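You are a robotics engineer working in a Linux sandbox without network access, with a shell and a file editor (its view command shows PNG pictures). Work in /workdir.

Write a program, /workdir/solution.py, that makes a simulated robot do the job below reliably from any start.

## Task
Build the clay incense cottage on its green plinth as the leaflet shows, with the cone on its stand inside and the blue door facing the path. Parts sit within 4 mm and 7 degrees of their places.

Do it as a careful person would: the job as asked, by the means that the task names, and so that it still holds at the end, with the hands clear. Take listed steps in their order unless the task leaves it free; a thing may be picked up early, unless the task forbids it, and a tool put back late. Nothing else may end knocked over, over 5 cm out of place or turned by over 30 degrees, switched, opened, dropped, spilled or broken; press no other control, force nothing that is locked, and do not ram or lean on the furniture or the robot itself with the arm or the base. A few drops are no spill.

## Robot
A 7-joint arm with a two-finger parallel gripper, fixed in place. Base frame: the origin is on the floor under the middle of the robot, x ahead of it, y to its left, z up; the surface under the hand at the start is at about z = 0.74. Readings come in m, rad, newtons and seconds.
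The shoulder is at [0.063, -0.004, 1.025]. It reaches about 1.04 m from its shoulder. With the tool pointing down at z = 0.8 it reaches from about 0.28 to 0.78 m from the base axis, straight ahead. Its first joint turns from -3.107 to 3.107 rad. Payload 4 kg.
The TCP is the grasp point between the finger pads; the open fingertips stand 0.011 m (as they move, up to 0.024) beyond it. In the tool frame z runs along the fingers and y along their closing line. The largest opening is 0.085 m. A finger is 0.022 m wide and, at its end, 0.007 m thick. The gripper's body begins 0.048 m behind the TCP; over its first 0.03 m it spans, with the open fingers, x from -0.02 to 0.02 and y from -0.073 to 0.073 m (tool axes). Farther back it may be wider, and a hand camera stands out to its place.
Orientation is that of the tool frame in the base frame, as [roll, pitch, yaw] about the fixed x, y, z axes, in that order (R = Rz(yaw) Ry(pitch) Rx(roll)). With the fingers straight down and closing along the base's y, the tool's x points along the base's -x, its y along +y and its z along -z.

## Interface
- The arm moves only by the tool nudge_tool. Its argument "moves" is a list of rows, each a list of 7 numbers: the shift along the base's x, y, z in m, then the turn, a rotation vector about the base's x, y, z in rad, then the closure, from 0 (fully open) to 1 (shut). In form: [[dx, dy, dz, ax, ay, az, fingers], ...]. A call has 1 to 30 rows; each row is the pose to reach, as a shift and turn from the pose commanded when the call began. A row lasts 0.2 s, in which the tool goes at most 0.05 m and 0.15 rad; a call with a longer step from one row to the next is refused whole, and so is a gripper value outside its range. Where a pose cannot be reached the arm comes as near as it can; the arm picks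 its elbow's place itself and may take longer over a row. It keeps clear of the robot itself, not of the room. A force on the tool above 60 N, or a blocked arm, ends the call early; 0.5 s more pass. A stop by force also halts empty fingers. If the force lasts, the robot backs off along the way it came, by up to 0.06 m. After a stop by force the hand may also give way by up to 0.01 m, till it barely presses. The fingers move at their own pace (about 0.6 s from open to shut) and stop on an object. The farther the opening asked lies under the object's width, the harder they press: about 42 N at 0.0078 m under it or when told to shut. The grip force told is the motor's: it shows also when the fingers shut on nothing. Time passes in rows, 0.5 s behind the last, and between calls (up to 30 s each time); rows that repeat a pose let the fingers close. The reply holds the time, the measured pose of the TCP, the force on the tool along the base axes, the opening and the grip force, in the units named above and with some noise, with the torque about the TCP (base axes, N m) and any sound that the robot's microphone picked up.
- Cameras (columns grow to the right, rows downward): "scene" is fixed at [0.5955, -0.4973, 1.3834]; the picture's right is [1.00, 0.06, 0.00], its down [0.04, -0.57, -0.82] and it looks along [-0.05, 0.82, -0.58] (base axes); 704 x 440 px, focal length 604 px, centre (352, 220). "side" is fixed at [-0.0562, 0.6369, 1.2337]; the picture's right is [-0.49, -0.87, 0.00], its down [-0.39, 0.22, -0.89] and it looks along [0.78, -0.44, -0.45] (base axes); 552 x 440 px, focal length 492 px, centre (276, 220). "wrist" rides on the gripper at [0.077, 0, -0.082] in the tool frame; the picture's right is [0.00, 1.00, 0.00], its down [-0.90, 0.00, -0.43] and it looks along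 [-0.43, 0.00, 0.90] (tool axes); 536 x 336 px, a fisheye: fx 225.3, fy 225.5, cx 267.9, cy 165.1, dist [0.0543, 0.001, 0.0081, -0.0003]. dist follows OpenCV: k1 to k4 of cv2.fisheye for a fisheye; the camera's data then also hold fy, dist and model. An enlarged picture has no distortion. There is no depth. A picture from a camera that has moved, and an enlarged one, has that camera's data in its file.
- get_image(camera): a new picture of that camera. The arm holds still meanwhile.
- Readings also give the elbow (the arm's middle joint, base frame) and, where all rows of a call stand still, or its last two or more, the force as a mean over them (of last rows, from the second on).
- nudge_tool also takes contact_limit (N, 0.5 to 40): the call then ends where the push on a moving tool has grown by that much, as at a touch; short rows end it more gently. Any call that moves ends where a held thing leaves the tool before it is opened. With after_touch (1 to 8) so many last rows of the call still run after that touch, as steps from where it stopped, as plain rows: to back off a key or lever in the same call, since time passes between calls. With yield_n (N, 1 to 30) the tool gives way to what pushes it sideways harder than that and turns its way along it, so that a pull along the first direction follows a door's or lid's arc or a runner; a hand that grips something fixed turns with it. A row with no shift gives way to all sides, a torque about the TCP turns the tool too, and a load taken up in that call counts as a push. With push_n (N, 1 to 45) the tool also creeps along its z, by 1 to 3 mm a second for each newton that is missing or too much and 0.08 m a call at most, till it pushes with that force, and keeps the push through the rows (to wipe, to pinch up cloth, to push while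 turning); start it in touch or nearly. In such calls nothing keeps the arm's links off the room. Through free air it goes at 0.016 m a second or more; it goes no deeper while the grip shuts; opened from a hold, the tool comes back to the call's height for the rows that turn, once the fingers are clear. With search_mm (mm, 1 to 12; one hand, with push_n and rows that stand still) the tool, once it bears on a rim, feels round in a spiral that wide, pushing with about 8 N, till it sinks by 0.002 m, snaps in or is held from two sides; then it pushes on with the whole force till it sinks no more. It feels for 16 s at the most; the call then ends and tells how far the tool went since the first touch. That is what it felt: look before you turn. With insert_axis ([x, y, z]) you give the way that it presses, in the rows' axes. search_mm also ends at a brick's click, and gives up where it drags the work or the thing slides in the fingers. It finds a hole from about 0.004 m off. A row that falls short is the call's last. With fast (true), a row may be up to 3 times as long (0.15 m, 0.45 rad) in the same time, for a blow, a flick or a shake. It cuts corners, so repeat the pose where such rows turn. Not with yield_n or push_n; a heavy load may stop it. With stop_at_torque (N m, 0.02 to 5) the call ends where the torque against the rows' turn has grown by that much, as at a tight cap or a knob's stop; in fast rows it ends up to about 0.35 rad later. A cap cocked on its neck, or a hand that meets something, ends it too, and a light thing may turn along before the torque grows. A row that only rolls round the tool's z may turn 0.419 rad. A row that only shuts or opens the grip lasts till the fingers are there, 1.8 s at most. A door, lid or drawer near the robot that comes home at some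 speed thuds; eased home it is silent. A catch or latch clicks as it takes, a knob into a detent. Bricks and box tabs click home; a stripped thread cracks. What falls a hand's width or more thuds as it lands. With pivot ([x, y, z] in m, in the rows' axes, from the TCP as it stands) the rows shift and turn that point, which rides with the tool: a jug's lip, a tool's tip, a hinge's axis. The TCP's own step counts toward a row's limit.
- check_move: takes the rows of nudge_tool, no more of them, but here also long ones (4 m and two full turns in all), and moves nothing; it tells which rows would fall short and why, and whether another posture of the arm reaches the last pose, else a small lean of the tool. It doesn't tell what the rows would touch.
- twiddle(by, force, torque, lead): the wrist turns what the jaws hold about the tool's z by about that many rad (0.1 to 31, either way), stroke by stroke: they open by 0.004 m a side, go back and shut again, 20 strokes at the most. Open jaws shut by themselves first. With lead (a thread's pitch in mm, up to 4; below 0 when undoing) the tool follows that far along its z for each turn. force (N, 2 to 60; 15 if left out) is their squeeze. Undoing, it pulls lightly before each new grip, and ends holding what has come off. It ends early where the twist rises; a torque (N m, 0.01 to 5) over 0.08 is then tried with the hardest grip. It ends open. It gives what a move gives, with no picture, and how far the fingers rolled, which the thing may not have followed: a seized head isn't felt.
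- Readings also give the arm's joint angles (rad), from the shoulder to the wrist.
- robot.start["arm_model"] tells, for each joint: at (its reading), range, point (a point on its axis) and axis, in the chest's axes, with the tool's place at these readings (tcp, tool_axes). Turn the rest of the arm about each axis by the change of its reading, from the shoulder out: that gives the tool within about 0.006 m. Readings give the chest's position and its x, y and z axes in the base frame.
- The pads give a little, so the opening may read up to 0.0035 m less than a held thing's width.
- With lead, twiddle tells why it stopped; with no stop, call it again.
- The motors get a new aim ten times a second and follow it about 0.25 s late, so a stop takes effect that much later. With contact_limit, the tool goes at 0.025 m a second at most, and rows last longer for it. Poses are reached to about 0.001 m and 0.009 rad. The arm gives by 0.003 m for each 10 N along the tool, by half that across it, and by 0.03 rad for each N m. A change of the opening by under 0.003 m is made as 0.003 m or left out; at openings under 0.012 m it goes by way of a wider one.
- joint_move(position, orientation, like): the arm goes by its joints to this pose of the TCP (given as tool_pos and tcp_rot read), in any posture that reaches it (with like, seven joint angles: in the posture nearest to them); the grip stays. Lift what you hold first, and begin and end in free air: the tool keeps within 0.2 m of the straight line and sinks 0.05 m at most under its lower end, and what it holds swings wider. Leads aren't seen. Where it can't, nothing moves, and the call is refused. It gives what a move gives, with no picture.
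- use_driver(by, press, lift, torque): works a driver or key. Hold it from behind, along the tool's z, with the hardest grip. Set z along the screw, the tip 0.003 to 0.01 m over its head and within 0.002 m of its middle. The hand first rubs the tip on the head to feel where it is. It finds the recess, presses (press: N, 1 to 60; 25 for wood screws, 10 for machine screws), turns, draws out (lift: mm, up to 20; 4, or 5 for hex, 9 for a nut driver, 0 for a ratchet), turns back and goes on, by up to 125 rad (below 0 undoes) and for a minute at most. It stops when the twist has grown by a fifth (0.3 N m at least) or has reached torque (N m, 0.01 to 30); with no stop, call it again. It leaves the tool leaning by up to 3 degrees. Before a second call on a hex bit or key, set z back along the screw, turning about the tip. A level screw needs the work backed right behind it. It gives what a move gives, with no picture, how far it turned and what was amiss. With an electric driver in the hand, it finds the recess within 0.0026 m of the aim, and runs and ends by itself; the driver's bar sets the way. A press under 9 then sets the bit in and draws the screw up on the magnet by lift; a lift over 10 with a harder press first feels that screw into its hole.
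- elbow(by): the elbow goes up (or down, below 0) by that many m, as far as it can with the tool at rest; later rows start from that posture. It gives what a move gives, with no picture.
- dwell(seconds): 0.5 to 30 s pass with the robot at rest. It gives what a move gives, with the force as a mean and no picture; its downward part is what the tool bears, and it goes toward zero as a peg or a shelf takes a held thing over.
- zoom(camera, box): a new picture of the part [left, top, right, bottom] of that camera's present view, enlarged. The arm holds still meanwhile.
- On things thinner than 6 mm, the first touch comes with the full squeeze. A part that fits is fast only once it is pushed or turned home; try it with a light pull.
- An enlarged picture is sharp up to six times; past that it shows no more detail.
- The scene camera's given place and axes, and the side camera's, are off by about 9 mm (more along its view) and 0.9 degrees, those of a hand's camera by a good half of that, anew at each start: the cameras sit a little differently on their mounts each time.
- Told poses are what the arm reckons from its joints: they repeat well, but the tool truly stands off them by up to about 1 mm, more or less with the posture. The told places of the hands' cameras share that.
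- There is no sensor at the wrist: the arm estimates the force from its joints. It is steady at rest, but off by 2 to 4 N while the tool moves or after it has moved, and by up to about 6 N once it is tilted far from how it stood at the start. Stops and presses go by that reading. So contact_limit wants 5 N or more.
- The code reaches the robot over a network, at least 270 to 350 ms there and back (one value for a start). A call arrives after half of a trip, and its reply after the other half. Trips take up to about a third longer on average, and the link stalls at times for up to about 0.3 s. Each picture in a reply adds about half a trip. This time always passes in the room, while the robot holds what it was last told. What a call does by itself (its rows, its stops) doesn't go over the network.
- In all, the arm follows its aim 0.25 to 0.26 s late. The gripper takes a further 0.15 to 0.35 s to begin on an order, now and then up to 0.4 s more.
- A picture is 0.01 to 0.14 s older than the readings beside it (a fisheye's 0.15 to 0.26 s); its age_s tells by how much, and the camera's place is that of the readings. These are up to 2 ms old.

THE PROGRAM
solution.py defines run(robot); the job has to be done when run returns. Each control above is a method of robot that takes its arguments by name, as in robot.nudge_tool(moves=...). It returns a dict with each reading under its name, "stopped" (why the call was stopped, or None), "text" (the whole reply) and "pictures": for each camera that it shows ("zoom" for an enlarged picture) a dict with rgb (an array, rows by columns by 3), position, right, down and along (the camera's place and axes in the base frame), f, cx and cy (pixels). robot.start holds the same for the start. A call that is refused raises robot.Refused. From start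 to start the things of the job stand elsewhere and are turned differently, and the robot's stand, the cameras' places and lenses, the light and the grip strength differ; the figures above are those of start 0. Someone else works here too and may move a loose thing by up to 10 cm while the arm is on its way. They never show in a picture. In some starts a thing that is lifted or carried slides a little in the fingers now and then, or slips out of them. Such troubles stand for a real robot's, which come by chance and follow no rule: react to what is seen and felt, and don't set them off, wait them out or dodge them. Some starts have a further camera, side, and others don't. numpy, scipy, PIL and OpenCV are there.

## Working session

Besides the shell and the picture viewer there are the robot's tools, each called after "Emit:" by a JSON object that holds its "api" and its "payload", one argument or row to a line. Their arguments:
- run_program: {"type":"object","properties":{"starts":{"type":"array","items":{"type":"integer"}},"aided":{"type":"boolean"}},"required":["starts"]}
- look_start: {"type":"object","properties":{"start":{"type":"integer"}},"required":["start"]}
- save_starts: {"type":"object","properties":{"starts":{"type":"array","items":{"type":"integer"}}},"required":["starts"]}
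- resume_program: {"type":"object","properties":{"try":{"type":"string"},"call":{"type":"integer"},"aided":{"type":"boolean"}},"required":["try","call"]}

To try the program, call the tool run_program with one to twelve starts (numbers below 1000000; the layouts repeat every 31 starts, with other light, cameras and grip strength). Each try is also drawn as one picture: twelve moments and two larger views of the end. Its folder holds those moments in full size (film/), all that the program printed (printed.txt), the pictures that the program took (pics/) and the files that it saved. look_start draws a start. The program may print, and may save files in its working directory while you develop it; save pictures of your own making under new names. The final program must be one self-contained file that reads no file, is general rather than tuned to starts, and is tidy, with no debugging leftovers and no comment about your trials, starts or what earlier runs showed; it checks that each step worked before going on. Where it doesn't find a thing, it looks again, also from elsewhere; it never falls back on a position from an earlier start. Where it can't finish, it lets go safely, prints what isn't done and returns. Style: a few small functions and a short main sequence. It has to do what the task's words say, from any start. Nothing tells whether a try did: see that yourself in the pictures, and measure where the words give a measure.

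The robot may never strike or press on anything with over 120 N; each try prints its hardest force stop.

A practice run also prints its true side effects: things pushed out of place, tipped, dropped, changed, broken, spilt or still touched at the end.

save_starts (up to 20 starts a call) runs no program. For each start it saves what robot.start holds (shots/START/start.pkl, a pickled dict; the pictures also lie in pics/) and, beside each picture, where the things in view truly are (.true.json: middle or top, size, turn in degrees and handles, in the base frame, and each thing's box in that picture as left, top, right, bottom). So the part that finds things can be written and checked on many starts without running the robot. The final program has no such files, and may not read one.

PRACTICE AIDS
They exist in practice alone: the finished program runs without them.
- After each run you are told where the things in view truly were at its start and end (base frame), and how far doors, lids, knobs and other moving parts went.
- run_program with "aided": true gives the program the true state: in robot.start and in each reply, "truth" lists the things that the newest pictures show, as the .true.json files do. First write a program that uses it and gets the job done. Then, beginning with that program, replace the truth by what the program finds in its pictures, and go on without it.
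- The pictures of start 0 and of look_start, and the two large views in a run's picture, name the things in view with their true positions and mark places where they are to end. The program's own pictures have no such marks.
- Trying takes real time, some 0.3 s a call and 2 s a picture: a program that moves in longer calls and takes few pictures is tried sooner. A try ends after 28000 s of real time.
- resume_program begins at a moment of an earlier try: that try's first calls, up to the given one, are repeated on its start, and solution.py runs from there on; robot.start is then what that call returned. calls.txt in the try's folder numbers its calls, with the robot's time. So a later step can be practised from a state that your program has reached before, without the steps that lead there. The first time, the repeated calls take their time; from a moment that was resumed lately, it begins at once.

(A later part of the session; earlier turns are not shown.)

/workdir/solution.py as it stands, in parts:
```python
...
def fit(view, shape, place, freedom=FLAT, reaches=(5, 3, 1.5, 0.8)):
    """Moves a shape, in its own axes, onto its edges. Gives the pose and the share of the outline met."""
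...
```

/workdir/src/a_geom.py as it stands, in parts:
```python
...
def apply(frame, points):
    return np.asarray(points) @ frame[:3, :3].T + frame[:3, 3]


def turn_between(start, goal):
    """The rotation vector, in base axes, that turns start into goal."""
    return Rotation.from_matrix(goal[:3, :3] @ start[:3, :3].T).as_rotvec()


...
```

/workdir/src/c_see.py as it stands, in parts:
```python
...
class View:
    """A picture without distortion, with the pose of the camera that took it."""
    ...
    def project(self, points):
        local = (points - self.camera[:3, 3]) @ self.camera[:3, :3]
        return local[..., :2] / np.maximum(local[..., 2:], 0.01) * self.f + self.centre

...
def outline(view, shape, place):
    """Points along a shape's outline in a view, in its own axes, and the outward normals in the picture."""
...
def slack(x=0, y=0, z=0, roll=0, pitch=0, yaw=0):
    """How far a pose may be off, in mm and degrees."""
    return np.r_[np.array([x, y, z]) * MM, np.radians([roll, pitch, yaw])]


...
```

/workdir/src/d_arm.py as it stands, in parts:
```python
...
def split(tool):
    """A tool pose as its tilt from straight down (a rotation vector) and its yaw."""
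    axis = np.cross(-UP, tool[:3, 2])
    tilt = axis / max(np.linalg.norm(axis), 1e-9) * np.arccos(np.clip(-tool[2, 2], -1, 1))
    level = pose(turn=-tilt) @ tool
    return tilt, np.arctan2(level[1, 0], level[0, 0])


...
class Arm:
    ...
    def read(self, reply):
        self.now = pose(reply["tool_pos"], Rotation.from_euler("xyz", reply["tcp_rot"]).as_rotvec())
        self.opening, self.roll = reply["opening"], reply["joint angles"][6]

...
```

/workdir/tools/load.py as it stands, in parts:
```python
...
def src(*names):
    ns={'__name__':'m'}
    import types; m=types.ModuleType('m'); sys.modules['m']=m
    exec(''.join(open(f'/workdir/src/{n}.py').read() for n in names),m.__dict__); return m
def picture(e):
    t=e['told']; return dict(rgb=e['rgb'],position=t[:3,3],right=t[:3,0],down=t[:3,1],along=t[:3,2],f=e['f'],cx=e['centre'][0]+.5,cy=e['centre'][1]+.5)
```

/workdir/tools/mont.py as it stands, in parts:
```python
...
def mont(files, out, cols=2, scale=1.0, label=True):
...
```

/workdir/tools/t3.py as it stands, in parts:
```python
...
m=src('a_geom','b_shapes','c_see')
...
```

```bash
cd /workdir && cat src/d_arm.py src/e_eye.py && cat tools/load.py tools/t3.py
```

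```text
# ---------------------------------------------------------------- moving

FULL_OPENING = 0.085
FINGERTIP = 0.0235
DOWN = pose(turn=(np.pi, 0, 0))


def hand_pose(point, yaw, lean=0.0):
    """Tool pointing down with its camera toward yaw; a lean tips the fingers that way."""
    return upright(*point, yaw) @ pose(turn=(0, -lean, 0)) @ DOWN


def lifted(frame, by):
    return pose(by * UP) @ frame


def split(tool):
    """A tool pose as its tilt from straight down (a rotation vector) and its yaw."""
    axis = np.cross(-UP, tool[:3, 2])
    tilt = axis / max(np.linalg.norm(axis), 1e-9) * np.arccos(np.clip(-tool[2, 2], -1, 1))
    level = pose(turn=-tilt) @ tool
    return tilt, np.arctan2(level[1, 0], level[0, 0])


def between(start, goal, step, turn_step=0.12):
    """Poses along the straight way to goal, at most a step apart."""
    shift, turn = goal[:3, 3] - start[:3, 3], turn_between(start, goal)
    count = int(np.ceil(max(np.linalg.norm(shift) / step, np.linalg.norm(turn) / turn_step, 1)))
    way = [pose(turn=turn * k / count) @ start for k in range(1, count + 1)]
    for k, tool in enumerate(way, 1):
        tool[:3, 3] = start[:3, 3] + shift * k / count
    return way


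class Arm:
    """Absolute moves on top of the robot's relative ones."""

    def __init__(self, robot):
        self.robot = robot
        model = robot.start["arm_model"]
        joints = np.array(model["point"])
        self.shoulder = np.array(robot.start["chest position"]) + [*joints[0, :2], joints[1, 2]]
        self.hand_length = np.linalg.norm(joints[5] - model["tcp"])
        self.upper, self.lower = np.linalg.norm(joints[[3, 5]] - joints[[1, 3]], axis=1)
        self.bend_limit = model["range"][5][1] - 0.05
        self.asked_opening = FULL_OPENING
        self.read(robot.start)
        self.aim = self.now

    def read(self, reply):
        self.now = pose(reply["tool_pos"], Rotation.from_euler("xyz", reply["tcp_rot"]).as_rotvec())
        self.opening, self.roll = reply["opening"], reply["joint angles"][6]

    def bearing(self, point):
        return np.arctan2(point[1] - self.shoulder[1], point[0] - self.shoulder[0])

    def twist(self, tool):
        """Roughly what the last joint reads at this pose."""
        return wrap(split(tool)[1] - self.bearing(tool[:3, 3] - self.hand_length * tool[:3, 2]))

    def overreach(self, tool):
        """Above 0 where the elbow would have to be straight or the wrist bent to its end; in m."""
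        wrist = tool[:3, 3] - self.hand_length * tool[:3, 2] - self.shoulder
        distance = np.linalg.norm(wrist)
        cosine = (self.lower ** 2 + distance ** 2 - self.upper ** 2) / (2 * self.lower * distance)
        slope = np.arcsin(wrist[2] / distance) - np.arccos(np.clip(cosine, -1, 1))
        forearm = np.r_[np.cos(slope) * wrist[:2] / np.hypot(*wrist[:2]), np.sin(slope)]
        bend = np.arccos(np.clip(forearm @ tool[:3, 2], -1, 1))
        return max(distance - self.upper - self.lower + 7 * MM, 0.1 * (bend - self.bend_limit))

    def in_reach(self, tool, pivot=None):
        """The pose, tipped outward about the pivot as little as brings it within reach."""
        pivot = tool[:3, 3] if pivot is None else pivot
        bearing = self.bearing(pivot)
        tip = pose(pivot) @ pose(turn=0.004 * np.array([np.sin(bearing), -np.cos(bearing), 0])) @ pose(-pivot)
        for _ in range(250):
            if self.overreach(tool) <= 0:
                break
            tool = tip @ tool
        return tool

    def follow(self, way, step=0.04, **options):
        """Goes through the poses. Gives the reason for an early stop, or None."""
        rows = []
        for start, goal in zip([self.aim] + way, way):
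            rows += between(start, goal, step)
        closure = float(np.clip(1 - self.asked_opening / FULL_OPENING, 0, 1))
        for first in range(0, len(rows), 30):
            batch = rows[first:first + 30]
            reply = self.robot.nudge_tool(moves=[
                [*(row[:3, 3] - self.aim[:3, 3]).tolist(), *turn_between(self.aim, row).tolist(), closure]
                for row in batch], **options)
            self.read(reply)
            if reply["stopped"] or "out of reach" in reply["text"]:
                self.aim = self.now
                return reply["stopped"] or "out of reach"
            self.aim = batch[-1]
        return None

    def settle(self, goal):
        """Comes to rest at a pose nearby, as exactly as the joints allow."""
        for _ in range(4):
            self.follow([goal, goal], step=5 * MM)
            if np.linalg.norm(self.now[:2, 3] - goal[:2, 3]) < 0.5 * MM:
                return
            self.aim = self.now

    def set_opening(self, opening):
        self.asked_opening = opening
        return self.follow([self.aim])

    def travel(self, goal, height):
        """Goes to goal with the TCP at least this high on the way, never winding the wrist past its end."""
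        start = self.aim
        (tilt0, yaw0), (tilt1, yaw1) = split(start), split(goal)
        twist0 = self.roll + wrap(self.twist(start) - self.roll)
        swing = self.twist(goal) - twist0 + wrap(self.bearing(goal[:3, 3]) - self.bearing(start[:3, 3]))
        swing += wrap(yaw1 - yaw0 - swing)
        ends = [lifted(tool, max(0.0, height - tool[2, 3])) for tool in (start, goal)]
        count = int(max(np.linalg.norm(ends[1][:3, 3] - ends[0][:3, 3]) / 0.038,
                        (abs(swing) + np.linalg.norm(tilt1 - tilt0)) / 0.115)) + 1
        way = between(start, ends[0], 0.03) if start[2, 3] < height - MM else []
        for t in np.linspace(0, 1, count + 1)[1:]:
            point = ends[0][:3, 3] * (1 - t) + ends[1][:3, 3] * t
            way.append(pose(point, tilt0 * (1 - t) + tilt1 * t) @ hand_pose((0, 0, 0), yaw0 + swing * t))
        if goal[2, 3] < height - MM:
            way += between(ends[1], goal, 0.03)
        return self.follow([self.in_reach(tool) for tool in way], step=0.045)


# ---------------------------------------------------------------- the wrist camera

class Eye:
    """Takes enlarged wrist pictures, corrected for how the camera sits on its mount."""

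    def __init__(self, robot, arm):
        self.robot, self.arm = robot, arm
        self.lens = robot.start["pictures"]["wrist"]
        self.mount, self.wood = np.eye(4), np.array([0.15, -0.25, 4.9])
        self.told = np.linalg.inv(arm.now) @ View(self.lens, self.mount, self.wood).told

    def shoot(self, target, radius):
        """A view of the ball of this radius round the target."""
        local = apply(np.linalg.inv(self.arm.now @ self.told @ self.mount), target)
        angle = np.arctan2(np.hypot(*local[:2]), local[2])
        middle = local[:2] / (np.hypot(*local[:2]) + 1e-9) * angle * (1 + self.lens["dist"][0] * angle ** 2)
        middle = middle * self.lens["f"] + [self.lens["cx"], self.lens["cy"]]
        half = self.lens["f"] * np.arctan(radius / np.linalg.norm(local))
        size = np.array(self.lens["rgb"].shape[1::-1])
        box = np.r_[np.clip(middle - half, 0, size - 20), np.clip(middle + half, 20, size)]
        picture = self.robot.zoom(camera="wrist", box=box.tolist())["pictures"]["zoom"]
        return View(picture, self.mount, self.wood)

    def above(self, point, tool, height):
        """A pose turned like tool, with the camera straight over the point and the TCP at this height."""
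        offset = tool[:3, :3] @ (self.told @ self.mount)[:3, 3]
        tool = tool.copy()
        tool[:3, 3] = [point[0] - offset[0], point[1] - offset[1], height]
        tool = self.arm.in_reach(tool, tool[:3, 3] + offset)
        return lifted(tool, max(0.0, height - tool[2, 3]))

    def calibrate(self, views, plinth):
        """Finds the mount's error from views of the plinth. Gives its pose and the worst view's match."""
        def place(x):
            for view in views:
                view.camera = view.told @ pose(x[:3], x[3:6])
            return plinth @ upright(*x[6:])

        def errors(x, found, reach):
            frame = place(x)
            return np.concatenate([misfit(v, frame, e) / (0.2 * reach * MM) for v, e in zip(views, found)]
                                  + [x[:6] / 0.01])

        x = np.zeros(10)
        seen = [fit(view, HOLES, plinth, FLAT + [0, 0, 10 * MM, 0, 0, 0], (9, 6, 3, 1.5))[0] for view in views]
        for reach in (1.5, 1.5, 1, 0.8):
            found = [find_edges(view, HOLES, frame, reach * MM) for view, frame in zip(views, seen)]
            x = least_squares(errors, x, args=(found, reach), loss="soft_l1", x_scale=MM).x
            seen = [place(x)] * len(views)
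        self.mount = pose(x[:3], x[3:6])
        return seen[0], min(find_edges(view, HOLES, seen[0], 0.7 * MM)[3] for view in views)
import pickle,sys,numpy as np,cv2
np.set_printoptions(precision=3,suppress=True,linewidth=200)
def src(*names):
    ns={'__name__':'m'}
    import types; m=types.ModuleType('m'); sys.modules['m']=m
    exec(''.join(open(f'/workdir/src/{n}.py').read() for n in names),m.__dict__); return m
def picture(e):
    t=e['told']; return dict(rgb=e['rgb'],position=t[:3,3],right=t[:3,0],down=t[:3,1],along=t[:3,2],f=e['f'],cx=e['centre'][0]+.5,cy=e['centre'][1]+.5)
import sys,time; sys.path.insert(0,'tools')
from load import *
m=src('a_geom','b_shapes','c_see')
def wood_of(L):
    t=np.vstack([m.View(picture(e),np.eye(4),0).tones[::6,::6].reshape(-1,3) for e in L])
    w=np.array([.16,-.25,4.9])
    for k in range(3): w=np.median(t[(abs(t-w)<[.06,.06,.3]).all(1)],0)
    return w
for s in map(int,sys.argv[1:]):
    L,T=pickle.load(open(f'runs/013_start{s}/log.pkl','rb'))
    w=wood_of(L); t0=time.time(); A=[]
    V=[m.View(picture(e),np.eye(4),w) for e in L]; lf=m.find_leaflet(V,np.array([.65,.25,.74])); t1=time.time()
    for e,v in zip(L,V):
        A+=[t for t in m.find_things(v,m.LOOSE,e['p'],.22) if lf.distance(np.linspace(t.middle,v.camera[:3,3],40))>0]
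    A=m.distinct(A+[lf])
    T={(t['name'],tuple(t['centre'])):t for t in list(T)+[t for e in L for t in e['truth']]}.values()
    print('==',s,w,'%.1fs %.1fs'%(t1-t0,time.time()-t1)); used=set()
    o=[];F=[]
    for a in A:
        c=[t for t in T if a.kind.name in t['name']]
        t=min(c,key=lambda t:np.linalg.norm(a.middle-t['centre']),default=None); d=np.linalg.norm(a.middle-t['centre'])*1000 if t else 999
        yaw=np.degrees(np.arctan2(a.place[1,0],a.place[0,0]))
        if d<20: used.add(id(t)); o.append(f"{a.kind.name[:5]} {a.match:.2f} {d:.0f}"+(f" y{m.wrap(yaw-t['yaw'],np.degrees(a.kind.rests[0][1])):.0f}" if a.kind.rests[0][1] else '')+(' LYING' if a.place[2,2]<.9 else ''))
        else: F.append(f"{a.kind.name[:5]} {a.match:.2f} {a.middle[:2]} {'L' if a.place[2,2]<.9 else ''} {d:.0f}")
    print('  ','; '.join(o)); print('   FALSE',len(F),'; '.join(F[:6]))
    for t in T:
        if id(t) not in used and any(k.name in t['name'] for k in m.LOOSE): print('  MISSED',t['name'],t['centre'])
```

```bash
cd /workdir && cat old/src1/z_exp.py
```

```text
import pickle
np.set_printoptions(precision=4,suppress=True,linewidth=200)
LOG=[]
def run(robot):
    try: run2(robot)
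    finally: pickle.dump(LOG,open('log.pkl','wb'))
def run2(robot):
    arm=Arm(robot); eye=Eye(robot,arm)
    T=list(robot.start['truth'])
    zoom0=robot.zoom; nudge0=robot.nudge_tool; last={}
    class R:
        start=robot.start
        def zoom(self,**k):
            r=zoom0(**k); last['truth']=r.get('truth'); return r
        def nudge_tool(self,**k):
            r=nudge0(**k)
            if 'force on the tool changed' not in str(r['stopped']) and r['stopped'] or 'sound' in r or 'hear' in r['text'] or 'reach' in r['text']: print('!!',r['clock'],r['stopped'],{k:v for k,v in r.items() if k not in ('text','stopped','joint angles','elbow','chest position','chest axes','pictures','truth','wrist_torque')}, r['text'].split('elbow')[1][25:200])
            if 'force on the tool changed' in str(r['stopped']) and 'said' not in last: print(r['text']); last['said']=1
            return r
    arm.robot=eye.robot=R()
    def P(t): return upright(*t['centre'][:2],t['foot_top_z'][0],np.radians(t['yaw']))
    def get(n): return [P(t) for t in T if n in t['name']]
    plinth=get('plinth')[0]@pose((0,.01,.018))
    def shoot(tag,target,r,**k):
        arm.follow([arm.aim]); v=eye.shoot(target,r); LOG.append(dict(tag=tag,rgb=v.rgb,camera=v.camera,told=v.told,f=v.f,centre=v.centre,tool=arm.now,truth=last['truth'],**k))
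        if 'held' in k:
            nm=tag[2:].split()[0]; c=[t for t in last['truth'] or [] if nm in t['name']]
            if c:
                t=min(c,key=lambda t:np.linalg.norm(np.array(t['centre'])-arm.now[:3,3])); print('   ',tag,'in hand',(apply(np.linalg.inv(arm.now),t['centre'])*1000).round(1),t.get('yaw'),t.get('tilt'),arm.opening)
        return v
    views=[]; b=arm.bearing(plinth[:3,3])
    s=np.sign(arm.roll)
    for tw,lean,h in ((1.6*s,0,.88),(0,0,.87),(0,.5,.88),(0,.3,1.0),(-1.6*s,0,.88)):
        print(arm.travel(eye.above(plinth[:3,3],hand_pose((0,0,0),b+tw,lean),h),.87))
        views.append(shoot('cal',plinth[:3,3],.085))
    plinth,q=eye.calibrate(views,plinth); print('cal',plinth[:3,3],turn_of(plinth),q,eye.mount[:3,3],turn_of(eye.mount))
    table=plinth[2,3]-PLINTH_HEIGHT
    def grasp_of(kind,spin,lean):
        g=hand_pose((0,0,kind.tip+.011*abs(np.sin(lean))+.010*np.cos(lean)),spin,lean)
        return g@pose((0,0,.010-FINGERTIP))
    def plan(kind,place,seat):
        best=[]
        for lean in np.arange(0,.9,.1):
            for i in range(kind.sides):
                g=grasp_of(kind,2*np.pi*i/kind.sides,lean)
                a=place@g
                if arm.overreach(lifted(a,.02))>0 or abs(arm.twist(a))>2.4: continue
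                for j in range(kind.turns):
                    st=seat@upright(0,0,0,2*np.pi*j/kind.turns); c=st@g
                    over=arm.overreach(lifted(c,kind.sink+.004))
                    if over>(0.03 if kind.turns==2 and kind.sides==2 else 0) or abs(arm.twist(c))>2.4: continue
                    best.append((lean*3+max(over,0)*50+.1*abs(arm.twist(a))+.1*abs(arm.twist(c)),len(best),g,st,lean))
        return min(best)[2:]
    def move(name,place,seat,target):
        kind=KINDS[name]; g,st,lean=plan(kind,place,seat); spin=np.linalg.inv(seat)@st
        print('==',name,'lean',lean,'twists',arm.twist(place@g),arm.twist(st@g))
        arm.asked_opening=kind.width+.022
        H=.87 if name!='chimney' else .94
        arm.travel(eye.above(place[:3,3],place@g,.87),H)
        top=apply(place,(0,0,kind.height))
        shoot('pre '+name,top,.05); c=[t for t in last['truth'] if name.split()[0] in t['name']]; t=min(c,key=lambda t:np.linalg.norm(np.array(t['centre'])-top)); print('moved by',(P(t)[:3,3]-place[:3,3])*1000) ; place=P(t); top=apply(place,(0,0,kind.height))
        v=shoot('top '+name,top,{'roof':.085}.get(name,.05 if 'wall' in name else .025))
        p,q=fit(v,kind.shape,place); print('found',(p[:3,3]-place[:3,3])*1000,q)
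        if kind.sides==24: p[:3,:3]=place[:3,:3]
        arm.travel(lifted(p@g,.03),.87); arm.settle(lifted(p@g,.03)); print(arm.follow([p@g],step=.01,contact_limit=8))
        arm.set_opening(0); print('grip',arm.opening,(arm.now[:3,3]-(p@g)[:3,3])*1000)
        held=np.linalg.inv(arm.now)@p; held[1,3]=0; held[:3,:3]=g[:3,:3].T
        rr={'roof':.09}.get(name,.055 if kind.height>.05 else .028)
        shoot('A '+name,apply(p,(0,0,kind.height/2)),rr,held=held)
        print(arm.follow([lifted(arm.aim,.02)],step=.01))
        H=max(.85,seat[2,3]+kind.sink+.015)+g[2,3]
        print(arm.travel(eye.above(st[:3,3],st@g,H),H))
        seat=target(); st=seat@spin
        goal=st@np.linalg.inv(held)
        foot=lambda h: arm.in_reach(lifted(goal,h),st[:3,3]+UP*min(h,kind.sink))
        print(arm.travel(foot(kind.sink+.008),H))
        shoot('B '+name,apply(arm.now@held,(0,0,kind.height/2)),rr,held=held)
        for off in [(0,0),(.7,0),(-.7,0),(0,.7),(0,-.7),(1.4,0),(-1.4,0),(1,1),(-1,1),(-1,-1),(1,-1),(0,1.4),(0,-1.4)]:
            goal=st@pose((off[0]*MM,off[1]*MM,0))@np.linalg.inv(held)
            arm.settle(foot(kind.sink+.003))
            e0=(np.linalg.inv(st)@arm.now@held)[:3,3]*1000
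            r=arm.follow([foot(h) for h in np.linspace(kind.sink,-.008,max(6,int(kind.sink/.004)))],step=.005,contact_limit=6)
            e=(np.linalg.inv(st)@arm.now@held)[:3,3]*1000
            print('  peck',off,e0.round(1),e.round(1),str(r)[:20])
            if e[2]<kind.sink*1000-3: break
        shoot('C '+name,apply(arm.now@held,(0,0,kind.height/2)),rr,held=held)
        arm.set_opening(kind.width+.012)
        arm.follow([arm.in_reach(lifted(arm.aim,.035))],step=.01)
        H=max(.87,st[2,3]+kind.height+.04)
        arm.travel(eye.above(st[:3,3],arm.aim,H),H)
        v=shoot('D '+name,apply(st,(0,0,kind.height)),{'roof':.085}.get(name,.055 if 'wall' in name else .025))
        p,q=fit(v,kind.shape,st,FLAT+[0,0,10*MM,0,0,0]); d=np.linalg.inv(st)@p; print('placed',d[:3,3]*1000,np.degrees(turn_of(d)[2]),q)
        return p
    def on_plinth(local,free):
        def f():
            v=shoot('plinth',plinth[:3,3],.085); p,q=fit(v,[HOLES[i] for i in free],plinth,reaches=(2,1,.8)); print('plinth',(np.linalg.inv(plinth)@p)[:3,3]*1000,q)
            return p@local
        return f
    def on_part(name,place,local):
        def f():
            kind=KINDS[name]; v=shoot('on '+name,apply(place,(0,0,kind.height)),.085 if name=='roof' else .03); p,q=fit(v,kind.shape,place,reaches=(3,1.5,.8)); print('on',(np.linalg.inv(place)@p)[:3,3]*1000,q)
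            if kind.sides==24: p[:3,:3]=place[:3,:3]
            return p@local
        return f
    L=pose((0,0,-.012)); stand=move('stand',get('stand')[0],plinth@L,on_plinth(L,range(5)))
    stand[:3,:3]=plinth[:3,:3]; stand[2,3]=(plinth@L)[2,3]
    L=pose((0,0,.0195)); move('cone',get('cone')[0],stand@L,on_part('stand',stand,L))
    posts={}
    for i,((x,y),p) in enumerate(zip(SOCKETS,get('post'))):
        L=pose((x*MM,y*MM,-.012)); posts[x,y]=move('post',p,plinth@L,on_plinth(L,range(i,4)))
        posts[x,y][2,3]=(plinth@L)[2,3]
    def on_posts(keys,seat):
        def f():
            v=shoot('posts',seat[:3,3]*[1,1,0]+[0,0,.828],.075); c=[]
            for k in keys:
                p,q=fit(v,KINDS['post'].shape,posts[k],reaches=(2,1,.8)); c.append(p[:3,3]); print('post',apply(np.linalg.inv(plinth),p[:3,3])*1000,q)
            out=seat.copy(); out[:2,3]=np.mean(c,0)[:2]
            if len(c)==2: out=out@upright(0,0,0,wrap(np.arctan2(*(c[1]-c[0])[1::-1])-turn_of(seat)[2],np.pi))
            return out
        return f
    sq=get('square')
    for name,p,keys in (('round wall',get('round')[0],[(-42,34),(42,34)]),('square wall',sq[0],[(-42,-34),(-42,34)]),('square wall',sq[1],[(42,-34),(42,34)]),('door wall',get('door')[0],[(-42,-34),(42,-34)])):
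        seat=plinth@upright(*np.mean(keys,0)*MM,0,np.pi/2 if 'square' in name else 0)
        move(name,p,seat,on_posts(keys,seat))
    seat=plinth@pose((0,0,.060)); roof=move('roof',get('roof')[0],seat,on_posts(SOCKETS,seat))
    L=pose((0,0,.068)); move('chimney',get('chimney')[0],roof@L,on_part('roof',roof,L))
```

View /workdir/start0/pics/000_scene.png

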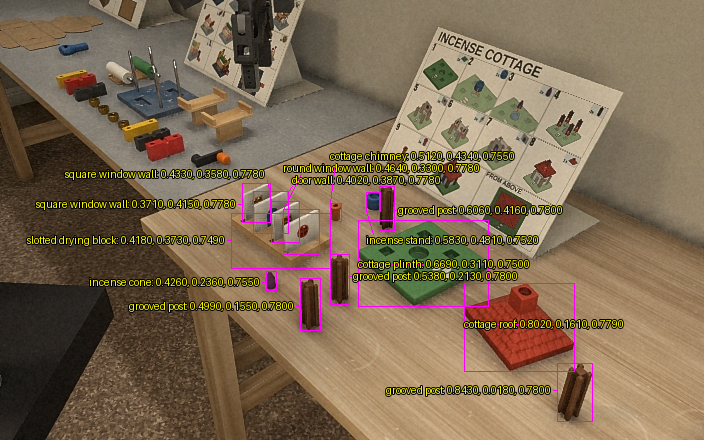

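```bash
cd /workdir && ls runs/012_start2 runs/012_start2/film | head -40; ls shots | tr '\n' ' '; ls shots/1 shots/1/pics; cat tools/mont.py; python -c "
import pickle
L,T=pickle.load(open('runs/013_start13/log.pkl','rb'))
for t in T: print({k:v for k,v in t.items() if k in ('name','centre','yaw','size','tilt')})
"
```

```text
runs/012_start2:
calls.txt
film
film.png
log.pkl
pics
printed.txt
solution.py

runs/012_start2/film:
00_0s.png
01_28s.png
02_58s.png
03_80s.png
04_105s.png
05_132s.png
06_173s.png
07_214s.png
08_265s.png
09_330s.png
10_430s.png
11_514s.png
0 1 10 11 12 13 14 15 16 17 18 19 2 3 31 32 33 34 35 36 37 38 39 4 40 41 42 43 44 45 46 47 48 49 5 50 6 7 8 9 shots/1:
pics
start.pkl

shots/1/pics:
000_scene.json
000_scene.png
000_scene.true.json
000_side.json
000_side.png
000_side.true.json
000_wrist.json
000_wrist.png
000_wrist.true.json
import sys, cv2, numpy as np
def mont(files, out, cols=2, scale=1.0, label=True):
    ims=[cv2.imread(f) if isinstance(f,str) else f for f in files]
    h=max(i.shape[0] for i in ims); w=max(i.shape[1] for i in ims)
    rows=(len(ims)+cols-1)//cols
    M=np.zeros((rows*h,cols*w,3),np.uint8)
    for k,i in enumerate(ims):
        i=i.copy()
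        if label and isinstance(files[k],str): cv2.putText(i,files[k][-34:],(4,14),0,0.45,(0,255,255),1)
        M[k//cols*h:k//cols*h+i.shape[0],k%cols*w:k%cols*w+i.shape[1]]=i
    if scale!=1: M=cv2.resize(M,None,fx=scale,fy=scale,interpolation=cv2.INTER_AREA if scale<1 else cv2.INTER_CUBIC)
    cv2.imwrite(out,M)
if __name__=='__main__':
    mont(sys.argv[4:],sys.argv[1],int(sys.argv[2]),float(sys.argv[3]))
{'name': 'cottage plinth', 'centre': [0.662, 0.091, 0.75], 'size': [0.16, 0.15, 0.02], 'yaw': -116.0, 'tilt': 0}
{'name': 'grooved post', 'centre': [0.618, 0.235, 0.78], 'size': [0.02, 0.02, 0.08], 'yaw': 45.0, 'tilt': 0}
{'name': 'grooved post', 'centre': [0.746, -0.004, 0.78], 'size': [0.02, 0.02, 0.08], 'yaw': -178.0, 'tilt': 0}
{'name': 'grooved post', 'centre': [0.686, -0.076, 0.78], 'size': [0.02, 0.02, 0.08], 'yaw': -141.0, 'tilt': 0}
{'name': 'grooved post', 'centre': [0.545, -0.012, 0.78], 'size': [0.02, 0.02, 0.08], 'yaw': -67.0, 'tilt': 0}
{'name': 'square window wall', 'centre': [0.431, 0.281, 0.778], 'size': [0.056, 0.006, 0.066], 'yaw': 22.0, 'tilt': 0}
{'name': 'door wall', 'centre': [0.447, 0.242, 0.778], 'size': [0.072, 0.006, 0.066], 'yaw': 22.0, 'tilt': 0}
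{'name': 'square window wall', 'centre': [0.463, 0.203, 0.778], 'size': [0.056, 0.006, 0.066], 'yaw': 22.0, 'tilt': 0}
{'name': 'round window wall', 'centre': [0.479, 0.164, 0.778], 'size': [0.072, 0.006, 0.066], 'yaw': 22.0, 'tilt': 0}
{'name': 'incense stand', 'centre': [0.58, -0.054, 0.752], 'size': [0.032, 0.032, 0.025], 'yaw': -73.0, 'tilt': 0}
{'name': 'incense cone', 'centre': [0.356, 0.326, 0.755], 'size': [0.016, 0.016, 0.031], 'yaw': -148.0, 'tilt': 0}
{'name': 'cottage roof', 'centre': [0.839, -0.085, 0.779], 'size': [0.122, 0.106, 0.078], 'yaw': -74.0, 'tilt': 0}
{'name': 'cottage chimney', 'centre': [0.352, 0.117, 0.755], 'size': [0.02, 0.019, 0.03], 'yaw': -133.0, 'tilt': 0}
```

```bash
cd /workdir && python tools/t3.py 13 2>&1 | tail -8; python - <<'E'
import pickle,sys,cv2,numpy as np
sys.path.insert(0,'tools')
from mont import mont
L,T=pickle.load(open('runs/013_start13/log.pkl','rb'))
print([e['rgb'].shape for e in L],[e['p'].round(2).tolist() for e in L], L[0]['f'])
mont([e['rgb'][...,::-1] for e in L],'tmp/m.png',4,0.5)
E
cat src/z_cap.py
```

```text
== 13 [ 0.169 -0.223  4.84 ] 0.7s 4.9s
   plint 1.15 5 y-2; squar 1.03 6 y-0; round 1.02 5 y-0; roof 0.96 4 y2; stand 0.86 5 LYING; post 0.86 5 y-2; post 0.82 4 y3; post 0.81 5 y3; squar 0.81 5 y-0; chimn 0.80 3; post 0.76 4 y5; cone 0.72 7
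   FALSE 3 round 0.87 [0.449 0.247]  88; round 0.81 [0.922 0.14 ]  443; post 0.58 [0.602 0.257] L 41
  MISSED door wall [0.447, 0.242, 0.778]
  MISSED slotted drying block [0.455, 0.223, 0.749]
[(536, 536, 3), (536, 536, 3), (536, 536, 3), (536, 536, 3), (536, 536, 3), (536, 536, 3), (536, 536, 3)] [[0.17, 0.41, 0.74], [0.38, 0.27, 0.74], [0.48, 0.04, 0.74], [0.74, -0.15, 0.74], [0.75, 0.12, 0.74], [0.65, 0.37, 0.74], [0.47, 0.57, 0.74]] 383.5

import pickle
def run(robot):
    arm=Arm(robot); eye=Eye(robot,arm); LOG=[]
    st=[(.42,b) for b in (75,40,5)]+[(.70,b) for b in (-12,10,32,54)]
    for r,b in st:
        b=np.radians(b); p=np.r_[arm.shoulder[:2]+r*np.array([np.cos(b),np.sin(b)]),.74]
        tool=hand_pose((0,0,0),b,.18)
        tool[:3,3]=p+UP*.42-tool[:3,:3]@eye.told[:3,3]
        tool=arm.in_reach(tool,p)
        arm.travel(tool,1.0); arm.follow([arm.aim])
        v=eye.shoot(p,.25)
        LOG.append(dict(p=p,rgb=v.rgb,told=v.told,f=v.f,centre=v.centre,tool=arm.now,truth=robot.get_image(camera='wrist')['truth'] if b>.5 and r>.5 else []))
    pickle.dump((LOG,robot.start['truth']),open('log.pkl','wb'))
```

View /workdir/tmp/m.png

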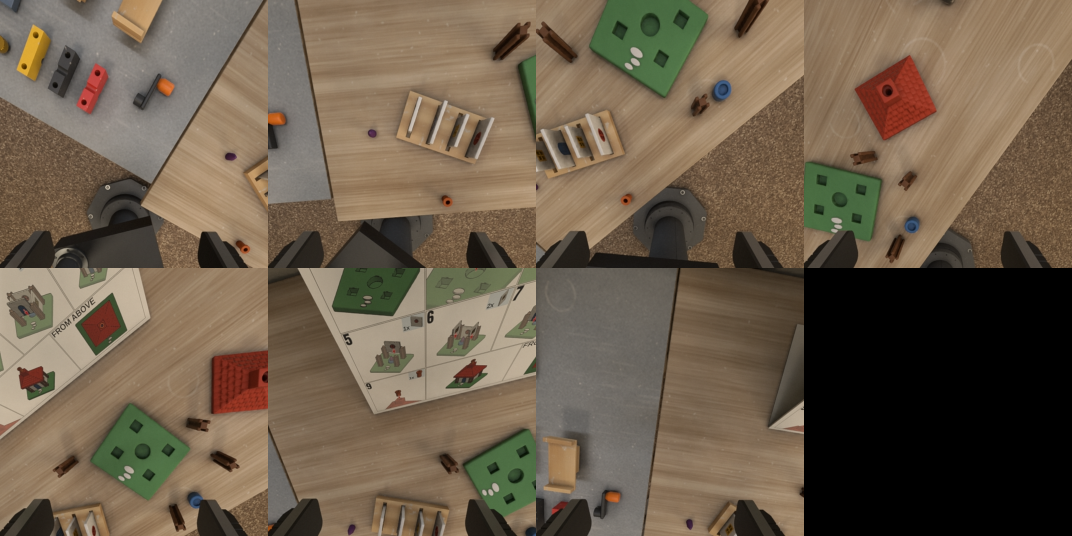

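```bash
cd /workdir && cat > tools/t4.py <<'E'
import sys,time; sys.path.insert(0,'tools')
from load import *
m=src('a_geom','b_shapes','c_see')
K={'stand':m.STAND,'cone':m.CONE,'post':m.POST,'round wall':m.ROUND_WALL,'square wall':m.SQUARE_WALL,'door wall':m.DOOR_WALL,'roof':m.ROOF,'chimney':m.CHIMNEY}
def wood_of(L):
    t=np.vstack([m.View(picture(e),np.eye(4),0).tones[::6,::6].reshape(-1,3) for e in L])
    w=np.array([.16,-.25,4.9])
    for k in range(3): w=np.median(t[(abs(t-w)<[.06,.06,.3]).all(1)],0)
    return w
def view(e,w): return m.View(picture(e),np.linalg.inv(e['told'])@e['camera'],w)
for s in map(int,sys.argv[1:]):
    L=pickle.load(open(f'runs/012_start{s}/log.pkl','rb'))
    w=wood_of([e for e in L if e['tag'].startswith('pre')]); print('==',s,w)
    for e in L:
        if e['tag'][:2] not in('A ','B '): continue
        k=K[e['tag'][2:]]; v=view(e,w); p0=e['tool']@e['held']
        p,q=m.fit([v],k.shape,p0,m.slack(2,0.5,8,0,3,0),(8,5,3,1.5,.8),e['tool'])
        h=np.linalg.inv(e['tool'])@p
        c=[t for t in e['truth'] or [] if e['tag'][2:].split()[0] in t['name']]
        tr=m.apply(np.linalg.inv(e['tool']),min(c,key=lambda t:np.linalg.norm(np.array(t['centre'])-e['tool'][:3,3]))['centre']) if c else np.full(3,np.nan)
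        mid=m.apply(h,k.shape.middle); nom=m.apply(e['held'],k.shape.middle)
        if e['tag'][0]=='A': A=(mid,q,h,tr); continue
        print('%-12s q %.2f %.2f'%(e['tag'],A[1],q),'A-nom',((A[0]-nom)*1000).round(1),'B-A',((mid-A[0])*1000).round(1),'foot %.1f'%((h-A[2])[0,3]*1000),'pitch %.1f'%np.degrees(m.turn_between(A[2],h)[1]),'true',((tr-A[3])*1000).round(1))
E
python tools/t4.py 5 2 4
```

```text
== 5 [ 0.132 -0.235  4.869]
B stand      q 0.80 0.86 A-nom [-0.2 -0.4  0.7] B-A [ 0.3 -0.1  0. ] foot -0.2 pitch -2.1 true [0.7 0.4 0.4]
B cone       q 0.25 0.24 A-nom [-0.3 -2.1  1.2] B-A [-0.7  0.3  0.6] foot 0.0 pitch 2.9 true [ 182.1 -316.9  121.8]
B post       q 0.92 0.85 A-nom [-1.7 -0.2  2.2] B-A [-0.9 -0.   0.1] foot -1.8 pitch -1.3 true [-0.  -0.3  0.1]
B post       q 0.91 0.89 A-nom [-1.1 -0.1  1.4] B-A [-1.3 -0.4  1.1] foot -0.9 pitch 0.6 true [ 0.  -1.   0.3]
B post       q 0.87 0.91 A-nom [-0.6 -0.5  0.7] B-A [-0.9  0.1  1.9] foot -0.8 pitch 0.2 true [ 0.  -0.6 -0. ]
B post       q 0.82 0.79 A-nom [ 0.2 -0.3 -0.2] B-A [-1.8 -0.2  2.9] foot -1.9 pitch -0.2 true [-0.1 -0.8 -0.2]
B round wall q 0.74 0.73 A-nom [-3.4 -0.4  3.5] B-A [ 1.8 -0.2 -2.8] foot 3.6 pitch 3.2 true [-0.  -0.5 -0.1]
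B square wall q 0.67 0.66 A-nom [0.2 0.1 0.4] B-A [ 0.7  0.  -0.5] foot -0.5 pitch -2.0 true [0.3 0.1 0.4]
B square wall q 0.64 0.72 A-nom [ 9.1  0.1 -6.8] B-A [-8.3 -0.4 13.9] foot 2.3 pitch 18.8 true [0.2 0.3 6.2]
B door wall  q 0.68 0.56 A-nom [-3.3 -0.6  3.4] B-A [ 0.1  0.3 -5.1] foot -23.5 pitch -47.1 true [ 0.5 -0.6  6.7]
B roof       q 0.82 0.83 A-nom [ 0.9 -0.4  0.4] B-A [-1.7 -0.4  0.2] foot -1.5 pitch 0.2 true [-0.4 -0.1 -0.3]
B chimney    q 0.97 0.90 A-nom [-4.6 -0.8  5. ] B-A [ 0.1  0.1 -2.9] foot -0.1 pitch -0.8 true [-0.   0.5 -2.4]
== 2 [ 0.149 -0.24   4.972]
B stand      q 0.88 0.95 A-nom [ 0.   0.1 -1.3] B-A [ 0.3 -0.2 -0.8] foot -0.7 pitch -4.4 true [-0.3  0.5 -0.2]
B cone       q 0.98 0.99 A-nom [-9.  -1.   9.7] B-A [ 0.9  0.1 -1. ] foot 0.3 pitch -2.0 true [0.5 0.  0.5]
B post       q 0.93 0.89 A-nom [-1.  -0.9  0.3] B-A [-1.7  0.2  1.8] foot -2.0 pitch -0.4 true [-0.1 -1.4  0. ]
B post       q 0.91 0.93 A-nom [-1.  -0.3  0.2] B-A [-1.  -0.1  0.7] foot -1.1 pitch -0.2 true [-0.2 -0.9 -0. ]
B post       q 0.87 0.83 A-nom [ 0.2 -0.1 -1.2] B-A [-1.1  0.1  2.2] foot -0.9 pitch 0.3 true [ 1.1 -0.5 -0.1]
B post       q 0.97 0.88 A-nom [-1.6 -0.4  0.3] B-A [-0.6  0.2  0.9] foot -0.5 pitch 0.1 true [ 0.3 -0.7 -0.2]
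B round wall q 0.57 0.65 A-nom [-0.7 -0.3 -1.1] B-A [ 0.5  0.3 -0.2] foot 0.1 pitch -0.8 true [ 0.2 -0.5 -0.1]
B square wall q 0.52 0.53 A-nom [-9.4 -2.1  5.2] B-A [ 6.9  2.  -4.5] foot 2.2 pitch -8.3 true [-0.4  0.3  0.7]
B square wall q 0.53 0.50 A-nom [-2.7 -0.5  0.8] B-A [ 2.8  0.1 -2.1] foot 3.7 pitch 1.6 true [0.1 0.9 0.2]
B door wall  q 0.54 0.60 A-nom [-0.7 -0.2 -0.9] B-A [ 0.4  0.2 -0.3] foot -0.4 pitch -1.3 true [ 0.4 -0.1  0.7]
B roof       q 0.90 0.90 A-nom [-0.4 -0.5 -0.6] B-A [-0.3  0.7 -0.4] foot -0.1 pitch 0.3 true [-0.3  1.3 -0.5]
B chimney    q 0.94 0.92 A-nom [-3.9 -0.4  3.1] B-A [-1.2 -0.   1.1] foot -0.7 pitch 2.0 true [-0.4 -0.6  0.3]
== 4 [ 0.171 -0.24   4.994]
B stand      q 0.94 0.88 A-nom [-0.2  1.1 -0.2] B-A [-0.2  0.2  0.3] foot -0.3 pitch -0.2 true [ 0.3 -0.5  0.9]
B cone       q 0.98 0.99 A-nom [-6.3  0.9  7.9] B-A [-4.5  0.2  7.3] foot -3.2 pitch 5.2 true [1.  0.5 0.4]
B post       q 0.94 0.84 A-nom [-0.6  1.2 -0.4] B-A [-1.5 -0.2  1.5] foot -1.5 pitch 0.1 true [0.9 0.1 0.3]
B post       q 0.94 0.88 A-nom [-1.   0.7  0.2] B-A [-1.9  0.5  0.7] foot -1.9 pitch 0.1 true [ 0.8 -0.5 -0.3]
B post       q 0.79 0.80 A-nom [-0.7  1.3  0.5] B-A [-6.8 -0.1 -2.4] foot -12.7 pitch -9.5 true [ 0.6  0.2 -0.4]
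B post       q 0.87 0.84 A-nom [-0.6  1.  -0.3] B-A [-1.9  0.   3.3] foot -1.4 pitch 0.6 true [-0.3  0.   1.3]
B round wall q 0.77 0.75 A-nom [-1.3  1.4  0.6] B-A [ 1.6  0.  -0.3] foot 5.1 pitch 6.1 true [-0.4  0.8 -0.2]
B square wall q 0.82 0.86 A-nom [ 1.9  1.1 -3.4] B-A [-1.2  0.1  1.4] foot 2.4 pitch 6.3 true [0.5 0.6 0.3]
B square wall q 0.81 0.83 A-nom [ 0.6  1.2 -2. ] B-A [ 1.  -0.4 -0.8] foot 3.3 pitch 4.1 true [-0.1 -0.7 -0.4]
B door wall  q 0.74 0.66 A-nom [ 6.4  1.5 -6.5] B-A [-6.5 -0.7  6.8] foot 3.3 pitch 17.5 true [ 0.4 -0.2 -0.3]
B roof       q 0.69 0.69 A-nom [ 0.1  1.6 -0.5] B-A [ 1.9 -0.6  1.5] foot 1.2 pitch -1.2 true [-1.   0.3  0.3]
B chimney    q 0.93 0.84 A-nom [-1.5  0.9  1. ] B-A [ 0.8 -0.1 -0.5] foot 0.8 pitch 0.0 true [0.7 0.  0.4]
```

```bash
cd /workdir && cat > tools/v1.py <<'E'
import sys; sys.path.insert(0,'tools')
a=sys.argv[1:]; sys.argv=sys.argv[:1]
exec(open('tools/t4.py').read())
from mont import mont
ims=[]
for spec in a:
    s,tag,n=spec.split(':'); L=pickle.load(open(f'runs/012_start{s}/log.pkl','rb'))
    w=wood_of([e for e in L if e['tag'].startswith('pre')])
    e=[e for e in L if e['tag']==tag][int(n)]; k=K[tag[2:]]; v=view(e,w); im=e['rgb'][...,::-1].copy()
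    p0=e['tool']@e['held']; pts,_=m.outline(v,k.shape,p0)
    for p in v.project(m.apply(p0,pts)): cv2.circle(im,tuple(np.int32(p.round())),1,(0,255,255),-1)
    ims.append(cv2.resize(im,(400,int(400*im.shape[0]/im.shape[1]))))
mont(ims,'tmp/m.png',4,1)
E
python tools/v1.py "2:A cone:0" "2:B cone:0" "2:A post:1" "2:B post:1" "5:A door wall:0" "5:B door wall:0" "5:A square wall:1" "5:B square wall:1"
```

```text
(no output)
```

View /workdir/tmp/m.png

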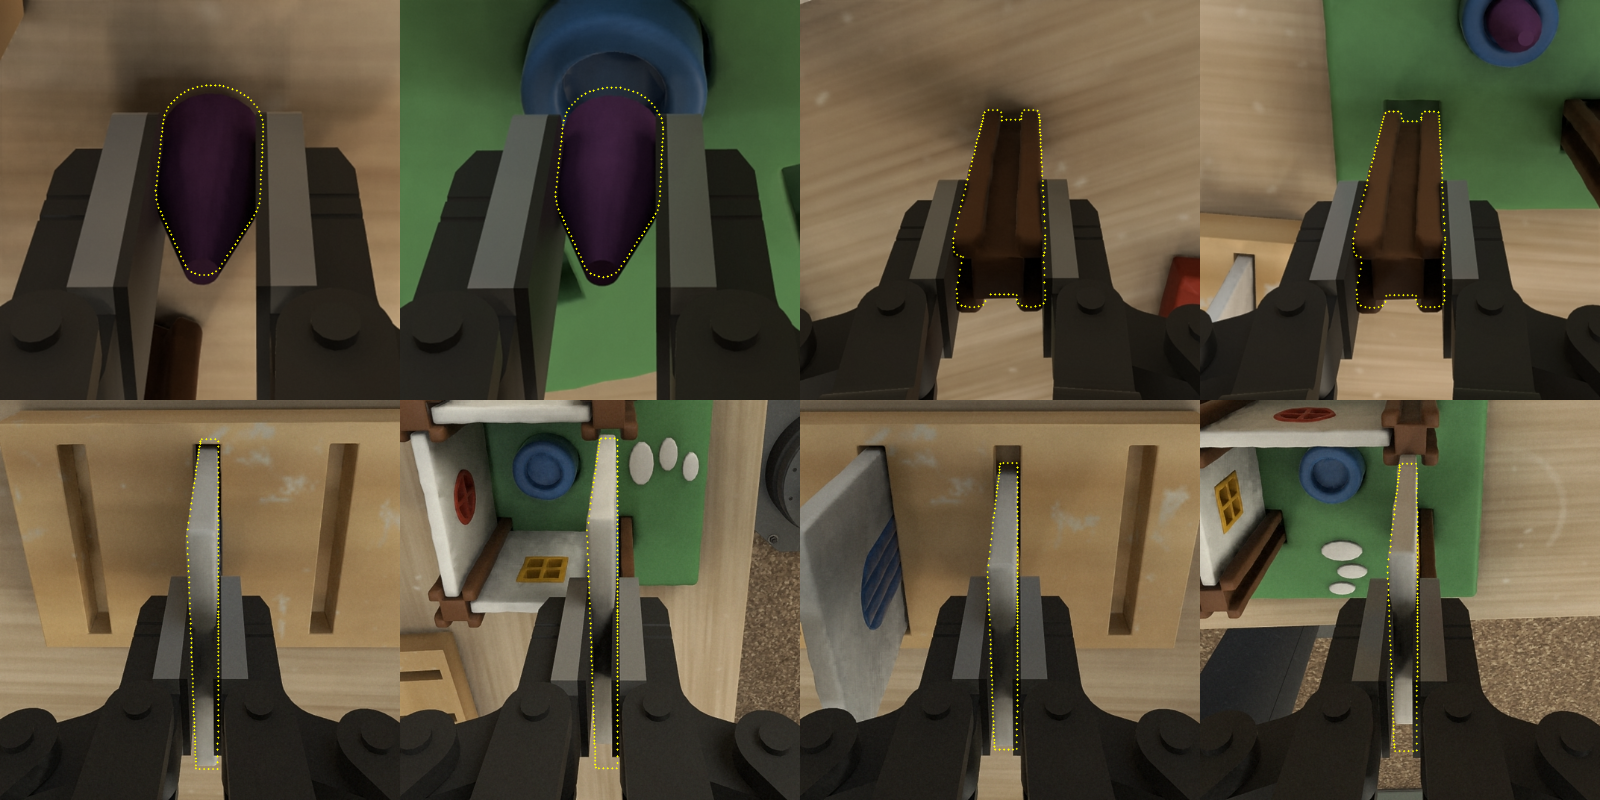

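```bash
cd /workdir && grep -n -A14 "== cone" runs/012_start5/printed.txt | cut -c1-220 | head -30; python - <<'E'
import pickle,numpy as np
L=pickle.load(open('runs/012_start5/log.pkl','rb'))
for e in L:
    if 'cone' in e['tag'] or e['tag']=='D stand': print(e['tag'],[(t['centre'],t.get('tilt')) for t in e['truth'] or [] if 'cone' in t['name']],e['tool'][:3,3].round(3))
E
```

```text
34:== cone lean 0.4 twists 0.006914629256285387 -0.12903044963935884
35-moved by [0. 0. 0.]
36-found [0.2335 0.9382 0.    ] 0.9866666666666667
37-stopped in row 3: the force on the tool changed by as much as was asked; the commanded pose now lies on the row's line, as far along as the tool got
38-grip 0.0 [ 0.1937 -0.7589 20.4715]
39-    A cone in hand [-11.3  -1.7  38.9] -168.0 0 0.0
40-None
41-None
42-on [0.0945 0.193  0.    ] 0.9932432432432432
43-None
44-    B cone in hand [ 170.8 -318.5  160.7] -168.0 0 0.0
45-  peck (0, 0) [-0.4 -0.1  8.7] [ 0.4  0.  -8.6] None
46-    C cone in hand [ 178.3 -322.1  137.6] -168.0 0 0.0
47-placed [ 0. -0.  0.] -3.9639966310213127e-16 0.0
48-== post lean 0.1 twists 0.4713109774524469 0.4018105247391093
D stand [([0.698, 0.529, 0.755], 0)] [0.486 0.156 0.87 ]
pre cone [([0.698, 0.529, 0.755], 0)] [0.663 0.506 0.87 ]
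top cone [([0.698, 0.529, 0.755], 0)] [0.663 0.506 0.87 ]
A cone [([0.697, 0.53, 0.755], 0)] [0.694 0.526 0.795]
B cone [([0.697, 0.53, 0.755], 0)] [0.556 0.169 0.835]
C cone [([0.697, 0.53, 0.755], 0)] [0.555 0.168 0.811]
D cone [([0.697, 0.53, 0.755], 0)] [0.52  0.164 0.87 ]
```

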